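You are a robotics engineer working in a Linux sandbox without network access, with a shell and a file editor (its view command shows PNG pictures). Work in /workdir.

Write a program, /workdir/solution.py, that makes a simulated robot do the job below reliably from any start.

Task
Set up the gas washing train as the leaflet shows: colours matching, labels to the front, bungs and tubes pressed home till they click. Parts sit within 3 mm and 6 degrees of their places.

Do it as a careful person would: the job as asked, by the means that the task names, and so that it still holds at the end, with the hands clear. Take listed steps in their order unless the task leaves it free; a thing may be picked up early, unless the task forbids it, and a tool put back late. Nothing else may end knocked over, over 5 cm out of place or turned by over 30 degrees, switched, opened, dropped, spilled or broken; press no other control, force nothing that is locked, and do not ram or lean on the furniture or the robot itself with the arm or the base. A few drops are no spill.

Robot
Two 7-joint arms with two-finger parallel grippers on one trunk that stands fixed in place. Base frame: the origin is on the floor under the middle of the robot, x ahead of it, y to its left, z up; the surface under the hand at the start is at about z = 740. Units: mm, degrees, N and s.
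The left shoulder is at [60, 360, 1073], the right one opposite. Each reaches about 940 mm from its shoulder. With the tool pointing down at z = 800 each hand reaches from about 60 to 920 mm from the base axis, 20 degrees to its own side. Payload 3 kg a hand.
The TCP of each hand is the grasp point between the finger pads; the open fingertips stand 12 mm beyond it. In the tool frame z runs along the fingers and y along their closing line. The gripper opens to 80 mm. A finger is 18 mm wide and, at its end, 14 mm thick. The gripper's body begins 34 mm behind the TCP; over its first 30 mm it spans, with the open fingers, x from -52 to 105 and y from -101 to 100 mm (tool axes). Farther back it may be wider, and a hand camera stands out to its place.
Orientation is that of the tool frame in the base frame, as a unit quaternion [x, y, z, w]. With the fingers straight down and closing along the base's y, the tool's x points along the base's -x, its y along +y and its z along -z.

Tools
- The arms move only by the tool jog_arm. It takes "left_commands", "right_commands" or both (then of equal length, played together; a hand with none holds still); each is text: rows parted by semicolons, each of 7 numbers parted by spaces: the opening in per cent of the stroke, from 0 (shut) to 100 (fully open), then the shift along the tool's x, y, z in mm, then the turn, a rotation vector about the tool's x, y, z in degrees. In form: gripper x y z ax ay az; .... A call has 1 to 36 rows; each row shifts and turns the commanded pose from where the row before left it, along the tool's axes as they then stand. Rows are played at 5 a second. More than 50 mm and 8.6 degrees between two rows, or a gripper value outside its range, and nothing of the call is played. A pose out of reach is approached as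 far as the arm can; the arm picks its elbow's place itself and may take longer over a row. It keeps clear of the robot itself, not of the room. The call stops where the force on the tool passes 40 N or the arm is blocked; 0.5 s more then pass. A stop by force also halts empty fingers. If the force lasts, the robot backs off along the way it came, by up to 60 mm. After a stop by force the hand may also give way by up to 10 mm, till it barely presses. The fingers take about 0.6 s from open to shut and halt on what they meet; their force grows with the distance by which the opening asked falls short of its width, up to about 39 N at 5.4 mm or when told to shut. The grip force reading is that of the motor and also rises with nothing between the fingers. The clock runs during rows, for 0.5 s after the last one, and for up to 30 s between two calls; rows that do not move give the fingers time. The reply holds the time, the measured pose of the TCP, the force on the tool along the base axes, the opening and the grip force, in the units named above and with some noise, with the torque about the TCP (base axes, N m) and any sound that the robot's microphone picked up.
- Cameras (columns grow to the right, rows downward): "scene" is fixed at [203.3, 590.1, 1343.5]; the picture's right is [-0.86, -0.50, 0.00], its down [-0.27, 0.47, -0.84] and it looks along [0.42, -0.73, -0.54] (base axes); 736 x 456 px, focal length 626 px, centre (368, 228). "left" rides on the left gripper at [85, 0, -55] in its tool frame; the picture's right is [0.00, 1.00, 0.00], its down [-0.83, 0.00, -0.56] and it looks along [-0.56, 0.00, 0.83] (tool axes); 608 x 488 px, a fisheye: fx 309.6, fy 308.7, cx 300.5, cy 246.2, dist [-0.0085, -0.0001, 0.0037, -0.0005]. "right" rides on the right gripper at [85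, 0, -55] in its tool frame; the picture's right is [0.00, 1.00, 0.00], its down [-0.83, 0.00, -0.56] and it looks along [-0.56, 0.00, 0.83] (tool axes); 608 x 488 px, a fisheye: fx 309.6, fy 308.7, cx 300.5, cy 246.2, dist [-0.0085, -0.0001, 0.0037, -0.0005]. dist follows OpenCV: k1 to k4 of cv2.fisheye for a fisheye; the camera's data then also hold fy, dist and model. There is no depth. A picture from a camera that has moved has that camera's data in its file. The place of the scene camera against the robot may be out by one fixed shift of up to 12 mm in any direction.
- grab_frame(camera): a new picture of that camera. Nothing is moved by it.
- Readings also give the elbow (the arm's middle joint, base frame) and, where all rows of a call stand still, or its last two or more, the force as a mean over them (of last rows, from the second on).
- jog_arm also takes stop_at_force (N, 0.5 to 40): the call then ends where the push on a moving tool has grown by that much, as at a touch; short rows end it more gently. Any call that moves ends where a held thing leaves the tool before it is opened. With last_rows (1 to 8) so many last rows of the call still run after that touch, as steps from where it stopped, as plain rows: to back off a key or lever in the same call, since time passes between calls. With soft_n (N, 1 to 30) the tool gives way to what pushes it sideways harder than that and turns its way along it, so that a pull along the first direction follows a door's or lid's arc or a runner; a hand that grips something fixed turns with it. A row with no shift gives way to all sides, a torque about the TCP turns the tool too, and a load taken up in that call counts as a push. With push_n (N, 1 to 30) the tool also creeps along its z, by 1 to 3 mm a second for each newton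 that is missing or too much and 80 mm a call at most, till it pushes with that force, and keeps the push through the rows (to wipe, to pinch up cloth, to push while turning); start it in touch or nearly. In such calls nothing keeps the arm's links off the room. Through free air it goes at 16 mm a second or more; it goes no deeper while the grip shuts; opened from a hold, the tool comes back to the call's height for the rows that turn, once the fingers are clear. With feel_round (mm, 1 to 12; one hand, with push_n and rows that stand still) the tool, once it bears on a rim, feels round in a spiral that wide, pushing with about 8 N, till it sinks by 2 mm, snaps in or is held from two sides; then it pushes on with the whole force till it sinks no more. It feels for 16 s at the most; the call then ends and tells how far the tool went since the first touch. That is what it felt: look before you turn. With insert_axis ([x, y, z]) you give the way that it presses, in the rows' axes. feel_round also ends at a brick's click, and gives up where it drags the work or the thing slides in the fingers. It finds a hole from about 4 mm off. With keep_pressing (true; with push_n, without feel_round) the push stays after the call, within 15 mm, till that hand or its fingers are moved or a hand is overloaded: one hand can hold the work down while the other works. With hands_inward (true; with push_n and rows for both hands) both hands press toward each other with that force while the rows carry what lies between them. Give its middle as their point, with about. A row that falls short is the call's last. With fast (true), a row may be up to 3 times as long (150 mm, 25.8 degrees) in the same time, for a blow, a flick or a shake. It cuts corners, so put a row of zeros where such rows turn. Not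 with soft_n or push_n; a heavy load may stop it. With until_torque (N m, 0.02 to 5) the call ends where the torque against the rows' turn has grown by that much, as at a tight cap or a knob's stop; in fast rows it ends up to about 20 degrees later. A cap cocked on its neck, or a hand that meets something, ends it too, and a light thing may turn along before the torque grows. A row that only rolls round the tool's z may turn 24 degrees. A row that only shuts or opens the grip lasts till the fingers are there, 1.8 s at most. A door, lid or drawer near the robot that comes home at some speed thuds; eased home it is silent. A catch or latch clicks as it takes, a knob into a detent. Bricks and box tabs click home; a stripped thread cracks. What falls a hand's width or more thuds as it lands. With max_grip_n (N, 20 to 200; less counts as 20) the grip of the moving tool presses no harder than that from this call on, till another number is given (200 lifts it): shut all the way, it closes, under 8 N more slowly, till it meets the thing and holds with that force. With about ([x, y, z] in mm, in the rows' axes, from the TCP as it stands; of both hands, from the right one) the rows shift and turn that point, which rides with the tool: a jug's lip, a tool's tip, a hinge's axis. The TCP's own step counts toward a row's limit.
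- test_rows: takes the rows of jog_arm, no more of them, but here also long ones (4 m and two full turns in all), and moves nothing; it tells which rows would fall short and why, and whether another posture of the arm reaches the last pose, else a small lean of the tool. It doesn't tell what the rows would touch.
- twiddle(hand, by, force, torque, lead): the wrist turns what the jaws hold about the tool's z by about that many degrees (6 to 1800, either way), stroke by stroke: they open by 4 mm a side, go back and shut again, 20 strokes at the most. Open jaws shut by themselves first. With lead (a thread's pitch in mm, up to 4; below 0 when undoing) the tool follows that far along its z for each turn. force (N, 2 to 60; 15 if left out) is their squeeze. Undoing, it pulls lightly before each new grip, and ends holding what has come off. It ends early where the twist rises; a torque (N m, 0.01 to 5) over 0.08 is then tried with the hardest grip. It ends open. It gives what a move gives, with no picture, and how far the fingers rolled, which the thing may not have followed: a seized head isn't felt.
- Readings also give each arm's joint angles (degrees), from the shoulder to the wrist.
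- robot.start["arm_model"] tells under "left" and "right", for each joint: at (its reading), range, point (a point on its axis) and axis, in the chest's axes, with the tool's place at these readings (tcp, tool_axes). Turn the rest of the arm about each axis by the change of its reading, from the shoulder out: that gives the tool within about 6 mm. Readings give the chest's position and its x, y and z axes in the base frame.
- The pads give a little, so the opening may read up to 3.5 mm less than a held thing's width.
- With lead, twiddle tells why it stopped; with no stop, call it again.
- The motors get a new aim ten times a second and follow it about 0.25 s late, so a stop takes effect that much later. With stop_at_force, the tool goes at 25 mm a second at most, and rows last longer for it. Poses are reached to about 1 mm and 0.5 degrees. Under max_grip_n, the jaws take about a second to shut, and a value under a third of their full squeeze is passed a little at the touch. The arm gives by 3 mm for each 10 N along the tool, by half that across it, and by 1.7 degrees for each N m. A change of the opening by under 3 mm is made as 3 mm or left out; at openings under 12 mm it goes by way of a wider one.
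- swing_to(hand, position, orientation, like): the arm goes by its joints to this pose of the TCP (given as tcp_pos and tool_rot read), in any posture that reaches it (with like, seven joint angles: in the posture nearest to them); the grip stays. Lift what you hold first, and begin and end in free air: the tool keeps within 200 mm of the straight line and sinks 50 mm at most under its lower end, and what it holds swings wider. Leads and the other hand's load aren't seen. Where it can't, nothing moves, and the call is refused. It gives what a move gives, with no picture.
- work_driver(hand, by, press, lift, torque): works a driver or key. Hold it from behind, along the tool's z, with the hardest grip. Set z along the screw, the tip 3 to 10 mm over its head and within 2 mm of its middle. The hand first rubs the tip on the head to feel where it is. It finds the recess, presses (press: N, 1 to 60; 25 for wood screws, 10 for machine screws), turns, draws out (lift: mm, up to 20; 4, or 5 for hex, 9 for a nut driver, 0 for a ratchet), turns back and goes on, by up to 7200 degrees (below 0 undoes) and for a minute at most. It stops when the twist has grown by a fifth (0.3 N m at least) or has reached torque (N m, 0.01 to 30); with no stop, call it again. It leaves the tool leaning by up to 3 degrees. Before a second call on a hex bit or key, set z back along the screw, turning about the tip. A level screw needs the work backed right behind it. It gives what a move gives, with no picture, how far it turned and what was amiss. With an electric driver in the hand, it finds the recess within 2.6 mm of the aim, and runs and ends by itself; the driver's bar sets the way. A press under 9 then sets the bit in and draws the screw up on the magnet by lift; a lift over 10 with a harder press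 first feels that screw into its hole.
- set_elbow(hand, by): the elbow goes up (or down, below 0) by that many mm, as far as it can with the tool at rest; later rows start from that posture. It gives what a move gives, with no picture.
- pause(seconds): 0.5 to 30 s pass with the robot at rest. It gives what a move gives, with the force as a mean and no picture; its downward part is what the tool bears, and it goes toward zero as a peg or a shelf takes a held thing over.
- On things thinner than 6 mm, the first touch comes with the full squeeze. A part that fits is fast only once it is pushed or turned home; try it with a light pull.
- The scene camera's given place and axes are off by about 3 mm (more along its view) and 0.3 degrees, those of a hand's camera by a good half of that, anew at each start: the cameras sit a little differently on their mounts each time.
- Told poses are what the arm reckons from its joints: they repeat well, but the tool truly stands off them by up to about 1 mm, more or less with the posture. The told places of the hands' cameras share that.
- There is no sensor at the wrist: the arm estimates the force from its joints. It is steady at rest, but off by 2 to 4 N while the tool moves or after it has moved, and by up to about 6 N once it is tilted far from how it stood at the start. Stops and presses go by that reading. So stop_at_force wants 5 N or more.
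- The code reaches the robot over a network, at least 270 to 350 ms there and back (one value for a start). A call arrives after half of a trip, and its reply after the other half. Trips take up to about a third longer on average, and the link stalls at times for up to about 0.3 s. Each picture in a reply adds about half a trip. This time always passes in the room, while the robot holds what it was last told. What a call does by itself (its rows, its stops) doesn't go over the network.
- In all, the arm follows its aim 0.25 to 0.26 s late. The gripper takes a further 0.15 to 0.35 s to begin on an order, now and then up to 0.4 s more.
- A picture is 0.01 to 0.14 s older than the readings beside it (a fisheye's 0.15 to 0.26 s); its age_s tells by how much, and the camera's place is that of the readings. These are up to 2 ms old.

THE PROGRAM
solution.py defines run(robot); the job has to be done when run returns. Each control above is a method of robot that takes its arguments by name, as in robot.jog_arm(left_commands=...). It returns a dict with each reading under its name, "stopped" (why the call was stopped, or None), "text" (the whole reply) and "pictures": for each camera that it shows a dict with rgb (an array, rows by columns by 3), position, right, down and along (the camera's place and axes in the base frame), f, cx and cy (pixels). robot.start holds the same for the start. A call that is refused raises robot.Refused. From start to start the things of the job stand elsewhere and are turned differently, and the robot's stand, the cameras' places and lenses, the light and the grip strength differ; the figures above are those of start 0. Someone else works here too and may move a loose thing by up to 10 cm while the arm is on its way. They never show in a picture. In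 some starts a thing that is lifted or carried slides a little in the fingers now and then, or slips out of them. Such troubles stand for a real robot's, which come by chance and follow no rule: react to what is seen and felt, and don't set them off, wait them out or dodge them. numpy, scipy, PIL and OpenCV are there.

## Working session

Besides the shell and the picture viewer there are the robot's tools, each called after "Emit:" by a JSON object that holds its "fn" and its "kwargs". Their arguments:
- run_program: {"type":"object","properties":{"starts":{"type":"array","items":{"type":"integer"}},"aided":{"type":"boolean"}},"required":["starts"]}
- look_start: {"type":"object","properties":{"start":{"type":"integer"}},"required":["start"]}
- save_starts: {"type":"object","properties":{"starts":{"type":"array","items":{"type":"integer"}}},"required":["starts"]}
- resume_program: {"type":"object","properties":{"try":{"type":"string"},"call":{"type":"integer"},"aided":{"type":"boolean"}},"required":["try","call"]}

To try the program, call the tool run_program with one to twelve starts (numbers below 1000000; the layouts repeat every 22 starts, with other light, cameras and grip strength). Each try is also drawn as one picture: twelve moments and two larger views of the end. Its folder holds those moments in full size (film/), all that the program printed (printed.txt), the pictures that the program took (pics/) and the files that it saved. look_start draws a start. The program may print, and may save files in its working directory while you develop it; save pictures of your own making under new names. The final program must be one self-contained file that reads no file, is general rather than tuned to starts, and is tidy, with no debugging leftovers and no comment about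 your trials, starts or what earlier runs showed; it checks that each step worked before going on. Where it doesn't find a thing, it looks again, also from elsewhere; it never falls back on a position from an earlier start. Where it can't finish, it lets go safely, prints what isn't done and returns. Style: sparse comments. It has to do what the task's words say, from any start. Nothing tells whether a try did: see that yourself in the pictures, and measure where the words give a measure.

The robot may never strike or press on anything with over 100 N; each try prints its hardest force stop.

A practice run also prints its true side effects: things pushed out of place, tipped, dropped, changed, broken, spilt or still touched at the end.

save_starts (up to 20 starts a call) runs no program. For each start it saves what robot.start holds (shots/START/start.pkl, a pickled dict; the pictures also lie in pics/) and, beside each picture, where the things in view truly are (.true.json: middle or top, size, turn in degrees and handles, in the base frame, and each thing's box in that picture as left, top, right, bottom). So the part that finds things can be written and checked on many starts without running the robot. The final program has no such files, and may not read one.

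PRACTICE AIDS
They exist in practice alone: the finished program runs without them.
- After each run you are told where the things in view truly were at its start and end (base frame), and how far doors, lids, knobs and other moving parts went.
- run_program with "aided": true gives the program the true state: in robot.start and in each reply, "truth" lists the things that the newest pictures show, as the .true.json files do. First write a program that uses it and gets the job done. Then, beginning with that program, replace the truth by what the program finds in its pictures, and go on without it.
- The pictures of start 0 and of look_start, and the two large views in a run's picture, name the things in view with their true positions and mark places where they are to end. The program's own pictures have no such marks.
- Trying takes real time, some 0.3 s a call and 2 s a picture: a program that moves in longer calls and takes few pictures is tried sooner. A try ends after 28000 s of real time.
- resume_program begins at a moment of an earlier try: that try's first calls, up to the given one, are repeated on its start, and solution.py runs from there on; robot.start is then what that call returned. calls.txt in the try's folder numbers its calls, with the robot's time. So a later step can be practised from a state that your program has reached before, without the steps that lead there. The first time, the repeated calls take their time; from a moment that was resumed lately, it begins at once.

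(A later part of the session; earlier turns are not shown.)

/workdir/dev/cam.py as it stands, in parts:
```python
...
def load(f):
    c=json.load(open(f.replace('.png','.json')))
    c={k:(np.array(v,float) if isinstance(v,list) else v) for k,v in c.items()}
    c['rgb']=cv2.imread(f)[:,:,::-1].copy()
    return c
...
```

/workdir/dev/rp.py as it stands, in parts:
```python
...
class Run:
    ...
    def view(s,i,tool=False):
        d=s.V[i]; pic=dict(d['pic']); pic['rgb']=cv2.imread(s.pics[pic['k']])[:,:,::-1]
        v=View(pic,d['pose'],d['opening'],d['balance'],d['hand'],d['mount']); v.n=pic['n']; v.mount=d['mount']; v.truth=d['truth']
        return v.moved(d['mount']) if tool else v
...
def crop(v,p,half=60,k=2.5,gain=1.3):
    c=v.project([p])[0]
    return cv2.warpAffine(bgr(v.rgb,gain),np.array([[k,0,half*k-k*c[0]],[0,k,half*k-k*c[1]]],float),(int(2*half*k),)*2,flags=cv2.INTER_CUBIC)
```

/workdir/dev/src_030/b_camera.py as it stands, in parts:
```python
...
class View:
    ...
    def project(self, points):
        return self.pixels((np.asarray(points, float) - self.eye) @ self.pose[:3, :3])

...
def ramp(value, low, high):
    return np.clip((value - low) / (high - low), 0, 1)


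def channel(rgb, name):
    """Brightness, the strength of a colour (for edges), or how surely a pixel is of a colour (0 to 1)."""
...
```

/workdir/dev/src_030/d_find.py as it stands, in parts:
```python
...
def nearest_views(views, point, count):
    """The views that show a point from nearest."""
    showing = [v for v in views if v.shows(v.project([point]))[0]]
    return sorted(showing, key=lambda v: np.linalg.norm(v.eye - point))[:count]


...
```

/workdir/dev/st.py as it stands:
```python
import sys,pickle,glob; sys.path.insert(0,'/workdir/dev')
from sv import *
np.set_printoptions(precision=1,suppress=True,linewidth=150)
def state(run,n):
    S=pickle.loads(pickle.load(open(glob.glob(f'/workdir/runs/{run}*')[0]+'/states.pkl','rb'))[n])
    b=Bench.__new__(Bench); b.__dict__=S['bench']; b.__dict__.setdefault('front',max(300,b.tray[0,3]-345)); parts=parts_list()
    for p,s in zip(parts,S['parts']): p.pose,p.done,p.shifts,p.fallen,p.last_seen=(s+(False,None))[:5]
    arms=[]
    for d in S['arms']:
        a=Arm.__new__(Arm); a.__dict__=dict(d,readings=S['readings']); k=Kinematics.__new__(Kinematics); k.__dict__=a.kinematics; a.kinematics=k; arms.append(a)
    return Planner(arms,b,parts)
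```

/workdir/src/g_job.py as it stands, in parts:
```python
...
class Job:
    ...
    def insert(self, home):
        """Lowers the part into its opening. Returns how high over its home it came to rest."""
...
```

Emit:
{"fn": "run_program", "kwargs": {"starts": [91,93,95,96,97,98,99,100], "aided": true}}

```text
start 91: the program ran to its end; ended at 626 s after 269 calls; force stops 0; side effects: none; picture: runs/032_start91/film.png
truly, at the start (base frame, mm): generator bottle middle [802.0, -155.0, 782.0], turned -66.0 degrees; wash bottle middle [709.0, 351.0, 782.0], turned -75.0 degrees; trap bottle middle [510.0, 96.0, 782.0], turned -46.0 degrees; red bung middle [664.0, 267.0, 753.0], turned -64.0 degrees; blue bung middle [601.0, -263.0, 753.0], turned 68.0 degrees; yellow bung middle [642.0, -152.0, 753.0], turned -58.0 degrees; blue link tube middle [807.0, 197.0, 805.0], turned -88.0 degrees; yellow link tube middle [814.0, 28.0, 805.0], turned -88.0 degrees; thistle funnel middle [563.0, -64.0, 749.0], turned 0.0 degrees; drying tube middle [803.0, 277.0, 848.0], turned -88.0 degrees; tubing rack middle [810.0, 133.0, 783.0], turned -88.0 degrees; sodium ball middle [649.0, 500.0, 763.0], turned -90.0 degrees; leaflet middle [967.0, 87.0, 873.0], turned -91.0 degrees; chloride ball middle [711.0, 500.0, 772.0], turned -90.0 degrees
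truly, at the end (base frame, mm): generator bottle middle [634.0, 151.0, 788.0], turned -90.0 degrees; wash bottle middle [635.0, 60.0, 788.0], turned -90.0 degrees; trap bottle middle [635.0, -30.0, 788.0], turned -90.0 degrees; red bung middle [664.0, 267.0, 753.0], turned -64.0 degrees; blue bung middle [601.0, -263.0, 753.0], turned 68.0 degrees; yellow bung middle [642.0, -152.0, 753.0], turned -58.0 degrees; blue link tube middle [807.0, 197.0, 805.0], turned -88.0 degrees; yellow link tube middle [814.0, 28.0, 805.0], turned -88.0 degrees; thistle funnel middle [563.0, -64.0, 749.0], turned 0.0 degrees; drying tube middle [803.0, 277.0, 848.0], turned -88.0 degrees; tubing rack middle [810.0, 133.0, 783.0], turned -88.0 degrees; leaflet middle [967.0, 87.0, 873.0], turned -91.0 degrees
the red bottle slipped out: looking again.
the blue bottle slipped out: looking again.
the yellow bottle slipped out: looking again.
END [True, True, True]
Can't go on: _Stop()

start 93: the program ran to its end; ended at 1047 s after 450 calls; force stops 0; side effects: none; picture: runs/032_start93/film.png
truly, at the start (base frame, mm): generator bottle middle [846.0, -272.0, 782.0], turned 155.0 degrees; wash bottle middle [541.0, 144.0, 782.0], turned -171.0 degrees; trap bottle middle [594.0, -69.0, 782.0], turned -14.0 degrees; red bung middle [646.0, 201.0, 753.0], turned -142.0 degrees; blue bung middle [609.0, -255.0, 753.0], turned -169.0 degrees; yellow bung middle [765.0, -148.0, 753.0], turned 60.0 degrees; blue link tube middle [868.0, 91.0, 805.0], turned -79.0 degrees; yellow link tube middle [901.0, -74.0, 805.0], turned -79.0 degrees; thistle funnel middle [732.0, 151.0, 749.0], turned 38.0 degrees; drying tube middle [852.0, 170.0, 848.0], turned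 -79.0 degrees
truly, at the end (base frame, mm): generator bottle middle [685.0, 100.0, 788.0], turned -90.0 degrees; wash bottle middle [686.0, 10.0, 788.0], turned -90.0 degrees; trap bottle middle [685.0, -80.0, 788.0], turned -90.0 degrees; red bung middle [646.0, 201.0, 753.0], turned -142.0 degrees; blue bung middle [609.0, -255.0, 753.0], turned -169.0 degrees; yellow bung middle [765.0, -148.0, 753.0], turned 60.0 degrees; blue link tube middle [868.0, 91.0, 805.0], turned -79.0 degrees; yellow link tube middle [901.0, -74.0, 805.0], turned -79.0 degrees; thistle funnel middle [562.0, 331.0, 749.0], turned 81.0 degrees; drying tube middle [852.0, 170.0, 848.0], turned -79.0 degrees; tubing rack middle [880.0, 28.0, 783.0], turned -79.0 degrees; leaflet middle [1078.0, 64.0, 873.0], turned -89.0 degrees
the red bottle slipped out: looking again.
the blue bottle isn't where it was: looking again.
the blue bottle slipped out: looking again.
the yellow bottle slipped out: looking again.
the fingers missed the yellow bottle: looking again.
END [True, True, True]
Can't go on: _Stop()

start 95: the simulator could not run this start; take another

start 96: the simulator could not run this start; take another

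start 97: the program ran to its end; ended at 1373 s after 562 calls; force stops 0; side effects: none; picture: runs/032_start97/film.png
truly, at the start (base frame, mm): generator bottle middle [764.0, -318.0, 782.0], turned -149.0 degrees; wash bottle middle [561.0, 413.0, 782.0], turned 54.0 degrees; trap bottle middle [609.0, 179.0, 782.0], turned 17.0 degrees; red bung middle [774.0, 229.0, 753.0], turned -104.0 degrees; blue bung middle [631.0, -265.0, 753.0], turned -168.0 degrees; yellow bung middle [718.0, -122.0, 753.0], turned 85.0 degrees; blue link tube middle [885.0, 165.0, 805.0], turned -95.0 degrees; yellow link tube middle [869.0, -3.0, 805.0], turned -95.0 degrees; thistle funnel middle [778.0, 100.0, 749.0], turned -13.0 degrees; drying tube middle [893.0, 245.0, 848.0], turned -95.0 degrees
truly, at the end (base frame, mm): generator bottle middle [684.0, 150.0, 788.0], turned -90.0 degrees; wash bottle middle [685.0, 60.0, 788.0], turned -90.0 degrees; trap bottle middle [685.0, -29.0, 788.0], turned -90.0 degrees; red bung middle [774.0, 229.0, 753.0], turned -104.0 degrees; blue bung middle [631.0, -265.0, 753.0], turned -168.0 degrees; yellow bung middle [718.0, -122.0, 753.0], turned 85.0 degrees; blue link tube middle [885.0, 165.0, 805.0], turned -95.0 degrees; yellow link tube middle [869.0, -3.0, 805.0], turned -95.0 degrees; thistle funnel middle [546.0, 289.0, 749.0], turned -76.0 degrees; drying tube middle [893.0, 245.0, 848.0], turned -95.0 degrees; tubing rack middle [879.0, 101.0, 783.0], turned -95.0 degrees; leaflet middle [1066.0, -3.0, 873.0], turned -92.0 degrees
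the red bottle isn't where it was: looking again.
the red bottle slipped out: looking again.
the fingers missed the red bottle: looking again.
the red bottle isn't where it was: looking again.
the blue bottle slipped out: looking again.
the yellow bottle slipped out: looking again.
END [True, True, True]
Can't go on: _Stop()

start 98: the program ran to its end; ended at 1475 s after 580 calls; force stops 0; side effects: none; picture: runs/032_start98/film.png
truly, at the start (base frame, mm): generator bottle middle [762.0, -320.0, 782.0], turned 74.0 degrees; wash bottle middle [737.0, 243.0, 782.0], turned -130.0 degrees; trap bottle middle [649.0, 301.0, 782.0], turned -71.0 degrees; red bung middle [632.0, 209.0, 753.0], turned -40.0 degrees; blue bung middle [601.0, -287.0, 753.0], turned -38.0 degrees; yellow bung middle [567.0, -190.0, 753.0], turned -78.0 degrees; blue link tube middle [786.0, 34.0, 805.0], turned -99.0 degrees; yellow link tube middle [761.0, -133.0, 805.0], turned -99.0 degrees; thistle funnel middle [660.0, -38.0, 749.0], turned 158.0 degrees; drying tube middle [798.0, 114.0, 848.0], turned -99.0 degrees; tubing rack middle [776.0, -29.0, 783.0], turned -99.0 degrees; chloride ball middle [661.0, 450.0, 772.0], turned -90.0 degrees; sodium ball middle [599.0, 450.0, 763.0], turned -90.0 degrees; leaflet middle [956.0, 61.0, 873.0], turned -89.0 degrees; thumb nut middle [760.0, 446.0, 755.0], turned 90.0 degrees; chloride ball middle [599.0, 510.0, 772.0], turned -90.0 degrees
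truly, at the end (base frame, mm): generator bottle middle [584.0, 100.0, 788.0], turned -90.0 degrees; wash bottle middle [584.0, 10.0, 788.0], turned -90.0 degrees; trap bottle middle [585.0, -80.0, 788.0], turned -90.0 degrees; red bung middle [632.0, 209.0, 753.0], turned -40.0 degrees; blue bung middle [601.0, -287.0, 753.0], turned -38.0 degrees; yellow bung middle [567.0, -190.0, 753.0], turned -78.0 degrees; blue link tube middle [788.0, 34.0, 805.0], turned -99.0 degrees; yellow link tube middle [761.0, -133.0, 805.0], turned -99.0 degrees; thistle funnel middle [440.0, -6.0, 749.0], turned 154.0 degrees; drying tube middle [800.0, 114.0, 848.0], turned -99.0 degrees; tubing rack middle [778.0, -30.0, 783.0], turned -99.0 degrees; sodium ball middle [599.0, 450.0, 763.0], turned -90.0 degrees; leaflet middle [956.0, 61.0, 873.0], turned -89.0 degrees; chloride ball middle [599.0, 510.0, 772.0], turned -90.0 degrees; chloride ball middle [661.0, 450.0, 772.0], turned -90.0 degrees; peg board middle [630.0, 510.0, 751.0], turned -90.0 degrees
the red bottle slipped out: looking again.
the red bottle isn't where it was: looking again.
the blue bottle slipped out: looking again.
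the yellow bottle slipped out: looking again.
the fingers missed the yellow bottle: looking again.
END [True, True, True]
Can't go on: _Stop()

start 99: the program ran to its end; ended at 872 s after 364 calls; force stops 0; side effects: none; picture: runs/032_start99/film.png
truly, at the start (base frame, mm): generator bottle middle [480.0, -98.0, 782.0], turned 25.0 degrees; wash bottle middle [513.0, 38.0, 782.0], turned -140.0 degrees; trap bottle middle [667.0, -62.0, 782.0], turned 3.0 degrees; red bung middle [726.0, 231.0, 753.0], turned -75.0 degrees; blue bung middle [683.0, -242.0, 753.0], turned 46.0 degrees; yellow bung middle [593.0, -215.0, 753.0], turned -119.0 degrees; blue link tube middle [756.0, 59.0, 805.0], turned -89.0 degrees; yellow link tube middle [759.0, -109.0, 805.0], turned -89.0 degrees; thistle funnel middle [672.0, 110.0, 749.0], turned -42.0 degrees; drying tube middle [755.0, 140.0, 848.0], turned -89.0 degrees; sodium ball middle [599.0, 570.0, 763.0], turned -90.0 degrees; chloride ball middle [599.0, 510.0, 772.0], turned -90.0 degrees; lattice stand middle [615.0, 710.0, 809.0], turned -90.0 degrees; chloride ball middle [661.0, 570.0, 772.0], turned -90.0 degrees; sodium ball middle [599.0, 450.0, 763.0], turned -90.0 degrees; peg board middle [630.0, 510.0, 751.0], turned -90.0 degrees
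truly, at the end (base frame, mm): generator bottle middle [589.0, -184.0, 767.0], turned 90.0 degrees; wash bottle middle [451.0, 67.0, 765.0], turned -97.0 degrees; trap bottle middle [586.0, -80.0, 788.0], turned -90.0 degrees; red bung middle [726.0, 231.0, 753.0], turned -75.0 degrees; blue bung middle [683.0, -242.0, 753.0], turned 46.0 degrees; yellow bung middle [590.0, -242.0, 753.0], turned -118.0 degrees; blue link tube middle [756.0, 59.0, 805.0], turned -89.0 degrees; yellow link tube middle [759.0, -109.0, 805.0], turned -89.0 degrees; thistle funnel middle [672.0, 110.0, 749.0], turned -42.0 degrees; drying tube middle [755.0, 140.0, 848.0], turned -89.0 degrees; tubing rack middle [757.0, -5.0, 783.0], turned -89.0 degrees; leaflet middle [968.0, 27.0, 873.0], turned -89.0 degrees
the red bottle slipped out: looking again.
the blue bottle slipped out: looking again.
the yellow bottle slipped out: looking again.
END [False, False, True]
Can't go on: _Stop()

start 100: the simulator could not run this start; take another
```

```bash
cd /workdir; export OMP_NUM_THREADS=1 OPENBLAS_NUM_THREADS=1; for s in 95 96 100; do ls runs/032_start$s | tr '\n' ' '; tail -n 2 runs/032_start$s/log.txt | cut -c1-200; done; cat > /tmp/v1.py <<'E'
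import sys; sys.path.insert(0,'/workdir/dev')
from rp import *
r=Run('032_start99'); views=[r.view(i) for i in range(17,31)]
pt=np.array([585,-91,785.]); near=nearest_views(views,pt,5)
row=[crop(v,pt,65,2.2) for v in near]
def ch(v,name):
    c=v.project([pt])[0]; k=2.2; half=65
    return cv2.cvtColor(cv2.warpAffine((np.clip(v[name],0,1)*255).astype(np.uint8),np.array([[k,0,half*k-k*c[0]],[0,k,half*k-k*c[1]]],float),(int(2*half*k),)*2),cv2.COLOR_GRAY2BGR)
cv2.imwrite('/tmp/a.png',np.vstack([np.hstack(row),np.hstack([ch(v,'foreign') for v in near]),np.hstack([ch(v,'dark') for v in near])]))
E
python3 /tmp/v1.py
```

```text
log.txt pics printed.txt solution.py 188 pic right
189 t445.5 jog r  p[439.7, -349.6, 1100.6] w80.0 F[1.5, 0.5, -0.4] q[-7, -31, 8, 145, 4, 67, -2]  
log.txt pics printed.txt solution.py 210 pic right
211 t504.4 jog r  p[440.4, -350.0, 1100.6] w80.0 F[-0.3, 0.7, -0.5] q[-7, -31, 8, 145, 4, 66, -2]  
log.txt pics printed.txt solution.py 188 t427.0 jog r  p[440.4, -350.0, 1100.3] w80.0 F[0.1, -0.7, 1.2] q[-17, -32, 16, 145, 9, 67, -7]  
189 t428.4 swi r  p[440.4, -350.1, 1099.9] w80.0 F[-0.6, -0.4, 1.0] q[-1, -31, 2, 145, 1, 66, 0]  
```

View /tmp/a.png

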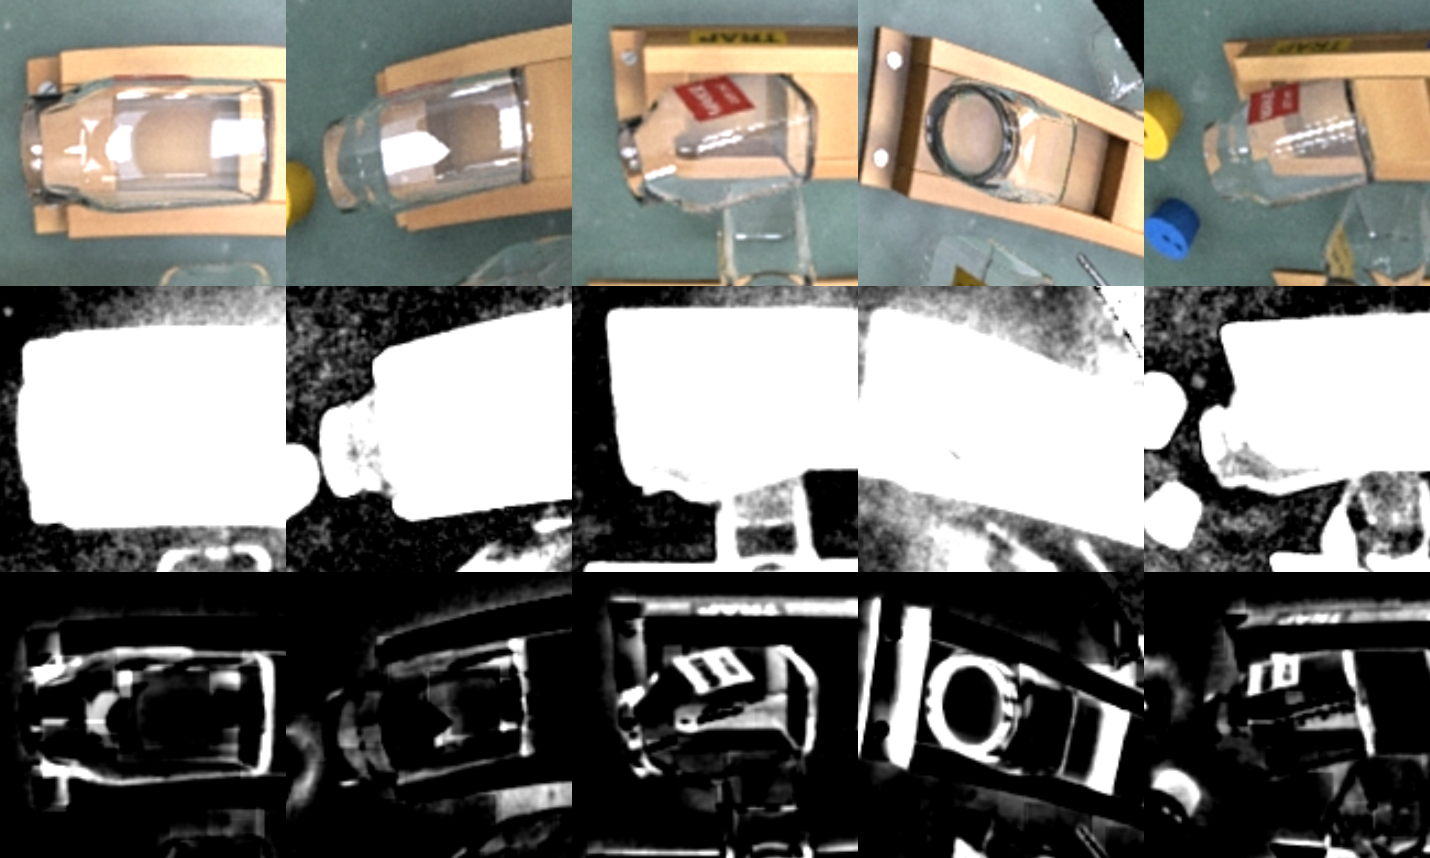

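```bash
cd /workdir; for s in 95 96 100; do stat -c '%y %n' runs/032_start$s/log.txt runs/032_start$s/printed.txt runs/032_start$s/solution.py; cat runs/032_start$s/printed.txt | tail -5;  grep '^#' runs/032_start$s/log.txt | tail -n 4 | cut -c1-170; done; for s in 91 93 97 98 99; do stat -c '%y %n' runs/032_start$s/log.txt; done; for s in 121 122 123 124 125 127 128; do stat -c '%y %n' runs/029_start$s/log.txt 2>/dev/null; tail -n1 runs/029_start$s/log.txt 2>/dev/null| cut -c1-80; done
```

```text
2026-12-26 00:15:23.501222111 +0000 runs/032_start95/log.txt
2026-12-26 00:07:26.857243516 +0000 runs/032_start95/printed.txt
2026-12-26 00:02:46.757435189 +0000 runs/032_start95/solution.py
the red bottle slipped out: looking again.
#93 likeliest red bottle [17, 30] None 0.00 usual None T[682, 13, 782] y-88 l180
#125 likeliest red bottle [17, 44] [562.7 174.2 765.0 y90.5 l90.0] 0.07 usual None T[682, 13, 782] y-88 l180
#125 search rbo? bbo. ybo. rbu. bbu. ybu. bli. yli. tfu. dtu.
#157 likeliest red bottle [45, 58] None 0.00 usual None T[682, 13, 782] y-88 l180
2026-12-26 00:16:25.813219313 +0000 runs/032_start96/log.txt
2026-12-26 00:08:22.985240996 +0000 runs/032_start96/printed.txt
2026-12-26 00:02:49.540481011 +0000 runs/032_start96/solution.py
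the red bottle slipped out: looking again.
#115 likeliest red bottle [20, 33] None 0.00 usual None T[852, 37, 765] y20 l90
#147 likeliest red bottle [20, 47] None 0.00 usual None T[852, 37, 765] y20 l90
#147 search rbo? bbo. ybo. rbu. bbu. ybu. bli. yli. tfu. dtu.
#179 likeliest red bottle [48, 61] None 0.00 usual None T[852, 37, 765] y20 l90
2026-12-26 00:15:47.201221047 +0000 runs/032_start100/log.txt
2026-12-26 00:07:26.873243516 +0000 runs/032_start100/printed.txt
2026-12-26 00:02:23.727057602 +0000 runs/032_start100/solution.py
the red bottle slipped out: looking again.
#90 likeliest red bottle [17, 30] [669.6 196.3 765.0 y95.6 l90.0] 0.21 usual None T[684, 243, 765] y-5 l90
#123 likeliest red bottle [17, 44] [671.5 200.1 765.0 y101.7 l90.0] 0.23 usual None T[684, 243, 765] y-5 l90
#123 search rbo? bbo. ybo. rbu. bbu. ybu. bli. yli. tfu. dtu.
#156 likeliest red bottle [45, 58] [669.4 196.6 765.0 y95.5 l90.0] 0.25 usual None T[684, 243, 765] y-5 l90
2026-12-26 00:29:28.609184158 +0000 runs/032_start91/log.txt
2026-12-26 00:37:48.857161692 +0000 runs/032_start93/log.txt
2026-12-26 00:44:00.693144994 +0000 runs/032_start97/log.txt
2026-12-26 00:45:17.933141525 +0000 runs/032_start98/log.txt
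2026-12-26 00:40:16.845155046 +0000 runs/032_start99/log.txt
```

```bash
cd /workdir; for d in 022_start51 023_start58 024_start62; do n=$(grep -m1 'TROUBLE the yellow bottle slipped' runs/$d/log.txt | sed 's/#\([0-9]*\) .*/\1/'); ./lg $d $((n-3)) $n 170; grep '^#' runs/$d/log.txt | awk -v a=$n '{n=$1; sub("#","",n)} n+0>a' | grep 'yellow bottle' | head -2 | cut -c1-150; cat runs/$d/printed.txt | head -4;  done; grep -h 'DROPS\|DROP ' runs/032*/log.txt | cut -c1-100 | head -30
```

```text
94 jog l stop=14 p[632.4,321.5,826.7] w49.8 F[-0.2,0.0,-0.4]  
95 jog l  p[630.8,307.1,902.2] w12.4 F[0.3,0.4,0.1] STOP4 the held thing left the tool; the commanded pose is now the measured one 
#95 !!! TROUBLE the arm was stopped on its way
96 jog l stop=14 p[630.8,306.7,922.1] w0.0 F[-0.2,1.1,-1.9]  
97 jog l  p[633.3,321.6,826.7] w0.0 F[0.9,0.6,0.9]  
#97 !!! TROUBLE the yellow bottle slipped out
the arm was stopped on its way: looking again.
the thistle funnel slipped out: looking again.
The yellow bottle isn't in place.
The yellow bung isn't in place.
194 jog r  p[466.2,126.7,797.5] w49.9 F[-0.2,3.2,0.4]  
195 jog r stop=14 p[466.5,126.8,826.9] w49.9 F[0.4,2.9,-1.0]  
196 jog r  p[471.5,120.3,902.9] w9.9 F[-0.1,2.0,0.2] STOP4 the held thing left the tool; the commanded pose is now the measured one 
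197 jog r  p[471.8,120.0,902.5] w0.0 F[-0.3,2.3,0.9]  
#197 !!! TROUBLE the yellow bottle slipped out
the arm fell short: looking again.
the yellow bottle slipped out: looking again.
The yellow bottle isn't in place.
The yellow bung isn't in place.
103 jog l stop=14 p[551.2,287.3,829.5] w49.9 F[0.6,-0.5,-1.9]  
104 jog l  p[554.4,257.3,904.8] w49.9 F[0.6,-1.5,-0.7]  
105 jog l  p[567.8,144.2,904.4] w0.0 F[1.2,-0.2,-0.3] STOP4 the held thing left the tool; the commanded pose is now the measured one 
106 jog l  p[567.8,144.2,904.5] w0.0 F[1.2,-0.3,-0.4]  
#106 !!! TROUBLE the yellow bottle slipped out
the yellow bottle slipped out: looking again.
the hand met something at the thistle funnel: looking again.
the hand met something at the thistle funnel: looking again.
the hand met something at the thistle funnel: looking again.
#0 DROPS {'red bottle': 40, 'blue bottle': 40, 'yellow bottle': 40}
#50 DROP red bottle [584.0 32.6 882.3 y178.5 l179.8]
#0 DROPS {'red bottle': 0, 'blue bottle': 0, 'yellow bottle': 0}
#48 DROP red bottle [771.8 -106.6 830.2 y-159.6 l179.8]
#124 DROP blue bottle [721.4 134.1 829.9 y-176.6 l179.8]
#202 DROP yellow bottle [509.6 95.6 829.6 y-135.7 l179.9]
#0 DROPS {'red bottle': 0, 'blue bottle': 20, 'yellow bottle': 40}
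#71 DROP red bottle [771.4 -299.7 846.8 y173.3 l180.0]
#192 DROP blue bottle [545.4 160.4 850.4 y120.0 l179.7]
#0 DROPS {'red bottle': 20, 'blue bottle': 40, 'yellow bottle': 20}
#53 DROP red bottle [581.0 -15.4 861.9 y160.6 l168.3]
#0 DROPS {'red bottle': 40, 'blue bottle': 70, 'yellow bottle': 0}
#75 DROP red bottle [792.0 -185.0 960.7 y-104.8 l176.4]
#0 DROPS {'red bottle': 70, 'blue bottle': 0, 'yellow bottle': 40}
#112 DROP red bottle [658.7 -300.6 939.3 y151.5 l179.5]
#414 DROP blue bottle [449.7 298.1 844.2 y86.8 l179.9]
#496 DROP yellow bottle [560.1 84.5 888.8 y38.6 l179.8]
#0 DROPS {'red bottle': 20, 'blue bottle': 70, 'yellow bottle': 20}
#65 DROP red bottle [708.7 -258.6 862.3 y-16.1 l179.7]
#202 DROP blue bottle [691.1 136.0 900.2 y160.2 l179.7]
#284 DROP yellow bottle [646.6 21.8 850.7 y-175.3 l179.5]
#0 DROPS {'red bottle': 20, 'blue bottle': 40, 'yellow bottle': 0}
#52 DROP red bottle [582.3 -50.6 850.4 y-156.5 l180.0]
#202 DROP blue bottle [543.7 42.8 871.2 y151.5 l179.8]
#293 DROP yellow bottle [605.4 173.3 870.8 y110.1 l179.7]
```

```bash
cd /workdir; export OMP_NUM_THREADS=1 OPENBLAS_NUM_THREADS=1; cat > /tmp/v1.py <<'E'
import sys; sys.path.insert(0,'/workdir/dev')
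from rp import *
def f2(v):
    rgb=v.rgb
    red, green, blue = np.moveaxis(np.log(cv2.GaussianBlur(rgb, (0, 0), 0.7) + 6), 2, 0)
    r, b = red - green, blue - green
    wood=(channel(rgb,'wood')>0.5)&(v.free>0); w=(r-b)
    m=np.median(w[wood]); print(round(m,2),np.percentile(w[wood],[10,25,75,90]).round(2))
    return channel(rgb,'foreign')*np.maximum(ramp(w,m-0.07,m-0.2),1-ramp(r+b,0.4,0.25)*ramp(-b-1.5*r,0.45,0.3))
rows=[]
for run,ids,pt in (('032_start99',range(17,31),(585,-91,785.)),('031_start91',range(23,37),(758,140,769.))):
    r=Run(run); views=[r.view(i) for i in ids]; pt=np.array(pt); near=nearest_views(views,pt,4)
    def ch(v,im):
        c=v.project([pt])[0]; k=1.6; half=110
        return cv2.cvtColor(cv2.warpAffine((np.clip(im,0,1)*255).astype(np.uint8),np.array([[k,0,half*k-k*c[0]],[0,k,half*k-k*c[1]]],float),(int(2*half*k),)*2),cv2.COLOR_GRAY2BGR)
    rows+=[np.hstack([crop(v,pt,110,1.6) for v in near[:2]]+[ch(v,f2(v)) for v in near[:2]]),np.hstack([crop(v,pt,110,1.6) for v in near[2:]]+[ch(v,f2(v)) for v in near[2:]])]
cv2.imwrite('/tmp/a.png',cv2.resize(np.vstack(rows),None,fx=0.85,fy=0.85,interpolation=cv2.INTER_AREA))
E
python3 /tmp/v1.py
```

```text
0.48 [0.3  0.37 0.58 0.7 ]
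0.52 [0.33 0.43 0.59 0.67]
0.51 [0.33 0.44 0.6  0.73]
0.49 [0.31 0.39 0.59 0.72]
0.49 [0.29 0.38 0.57 0.63]
0.52 [0.33 0.43 0.6  0.69]
0.53 [0.3  0.42 0.58 0.62]
0.51 [0.35 0.43 0.6  0.69]
```

View /tmp/a.png

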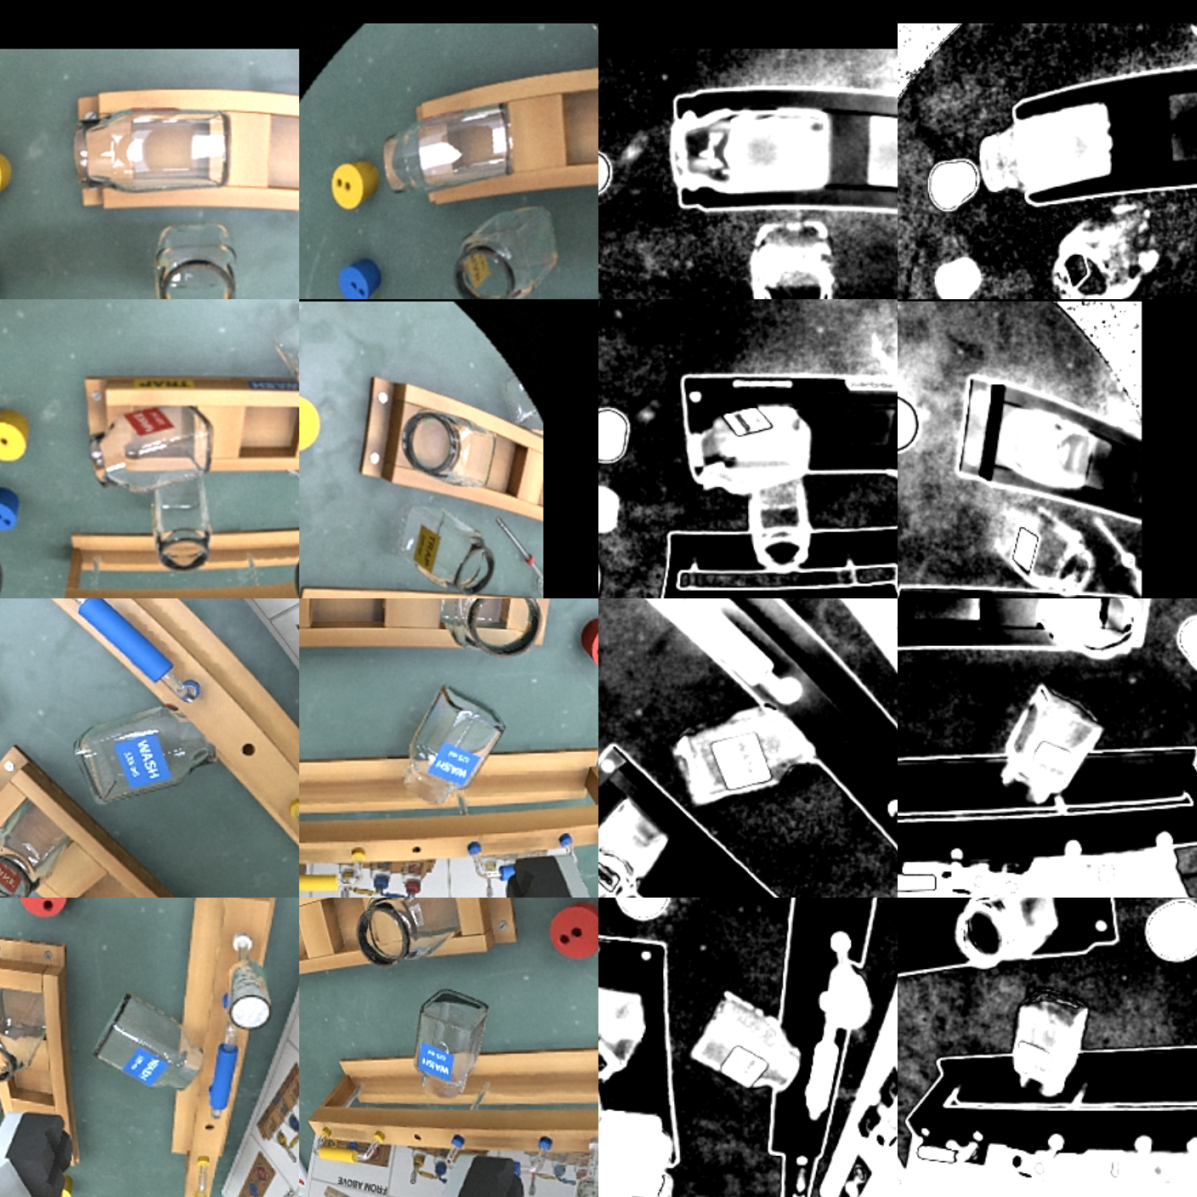

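```bash
cd /workdir; export OMP_NUM_THREADS=1 OPENBLAS_NUM_THREADS=1; grep -n "view\[\|self\[\|\.channels" src/*.py | cut -c1-140; ls runs/032_start95/pics | head -8; python3 -c "
import json;print(json.load(open('runs/032_start95/pics/'+sorted(__import__('os').listdir('runs/032_start95/pics'))[-2])))" | cut -c1-600; cat dev/again.py; for d in runs/02[5-9]* runs/03*; do grep -h '^#[0-9]* likeliest' $d/log.txt | awk -v d=$(basename $d) '{t=$0; sub(/.* T/,"T",t); key=$3 $4 t; if(!(key in s)){s[key]=1; print d,$3,$4}}'; done | awk '{print $3}' | sort | uniq -c
```

```text
src/b_camera.py:37:        self.channels = {}
src/b_camera.py:105:        if name not in self.channels:
src/b_camera.py:106:            self.channels[name] = channel(self.rgb, name).astype(np.float32)
src/b_camera.py:107:        return self.channels[name]
src/b_camera.py:112:        return sample(self.rgb if name == "rgb" else self[name], pixels), self.shows(pixels)
src/b_camera.py:216:    profile = sum(sample(view[name], line + w * along[:, None]) for w in (-1, 0, 1)) / 3
src/g_job.py:104:            view.channels.clear()
000_left.json
000_left.png
000_right.json
000_right.png
000_scene.json
000_scene.png
004_left.json
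004_left.png
{'position': [604.5, -355.0, 1045.4], 'right': [-0.8206, -0.5715, 0.0049], 'down': [-0.4705, 0.6805, 0.5617], 'along': [-0.3243, 0.4586, -0.8274], 'f': 309.6, 'cx': 300.5, 'cy': 246.2, 'fy': 308.7, 'dist': [-0.0085, -0.0001, 0.0037, -0.0005], 'model': 'fisheye', 'age_s': 0.19}
import sys,os,time; sys.path.insert(0,'/workdir/dev')
from rp import *
from st import state
from t12 import desc
def again(run,name,k=0,fresh=False):
    """planner after the k-th search that follows the drop of this part, replayed from the recorded survey"""
    d=glob.glob(f'/workdir/runs/{run}*')[0]; f=f"/workdir/dev/cache/a{run}{name.replace(' ','')}{k}.pkl"
    L=open(d+'/log.txt').read().split('\n'); i=[i for i,l in enumerate(L) if l.split(' ',1)[-1].startswith('DROP '+name)][0]; n=int(L[i].split()[0][1:])
    S=pickle.load(open(d+'/states.pkl','rb')); r=Run(run); sv=[s for s in surveys(r) if r.V[s[0]]['pic']['n']>n][k]
    P=state(run,max(m for m in S if m<=r.V[sv[0]]['pic']['n'])); part=[p for p in P.parts if p.name==name][0]
    if fresh or not os.path.exists(f):
        j=Job.__new__(Job); j.arms,j.parts,j.bench=P.arms,P.parts,P.bench; j.survey=lambda inward:[r.view(i) for i in sv]
        part.last_seen=np.array([float(x) for x in L[i].split('[')[1].split()[:3]]); j.search()
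        pickle.dump(({a:b for a,b in j.bench.__dict__.items() if a not in('grid','covered')},[(p.pose,p.fallen) for p in P.parts]),open(f,'wb'))
    P.bench.__dict__,ps=pickle.load(open(f,'rb')); P.bench.__dict__.setdefault('front',max(300,P.bench.tray[0,3]-345)); P.fixed=P.bench.solids(); P.rack=Rack(P.bench.rack)
    for p,(q,fl) in zip(P.parts,ps): p.pose,p.fallen=q,fl
    P.run,P.sv=r,sv
    return P,part
def clr(so,tools,w,groups=slice(None)):
    o=np.zeros(len(tools))
    for x in set(w): o[w==x]=clearance(so,tools[w==x],hand_points(x+8)[groups])
    return o
def why(P,part):
    g,w,c=part.grasp_table(False); rows=np.flatnonzero(aloft(part.pose[None],g)[0]); tools=part.pose@g[rows]; w=w[rows]; so=P.solids(None,part)
    f=clr(so,tools,w,slice(0,2)); tools,w=tools[f>0],w[f>0]; b=clr(so,tools,w,slice(2,None)); o=f'aloft {len(rows)} fingers {len(tools)}'
    top=np.argsort(-b)[:1500]
    for arm in P.arms:
        ok=np.isfinite(P.arm_cost(arm,tools[top],so)); o+=f' {arm.name} '+(f'{b[top][ok].max():.1f} {desc(tools[top][ok][0])} n{(b[top][ok]>-4.5).sum()}' if ok.any() else 'none')
    return o
CASES=[('027_start84','drying tube'),('027_start91','blue bottle'),('027_start93','blue link tube'),('027_start105','thistle funnel')]
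if __name__=='__main__':
    ims=[]
    for run,name in CASES:
        P,part=again(run,name); print(run,name,part.pose[:3,3].round(),f'b{bearing(part.pose[:,2]):.0f} l{lean(part.pose):.0f}','tray',P.bench.tray[:2,3].round(),'rack',P.bench.rack[:2,3].round(),'leaf',P.bench.leaflet[:2,3].round(),why(P,part),flush=True)
        c=apply(part.pose,part.anchor); ims.append(crop(nearest_views([P.run.view(i) for i in P.sv],c,1)[0],c,150,1.2))
    sheet=np.vstack([np.hstack(ims[:2]),np.hstack(ims[2:])]); cv2.imwrite('/workdir/view/m.png',sheet)
     48 bottle
     29 bung
     11 funnel
     35 link
     15 tube
```

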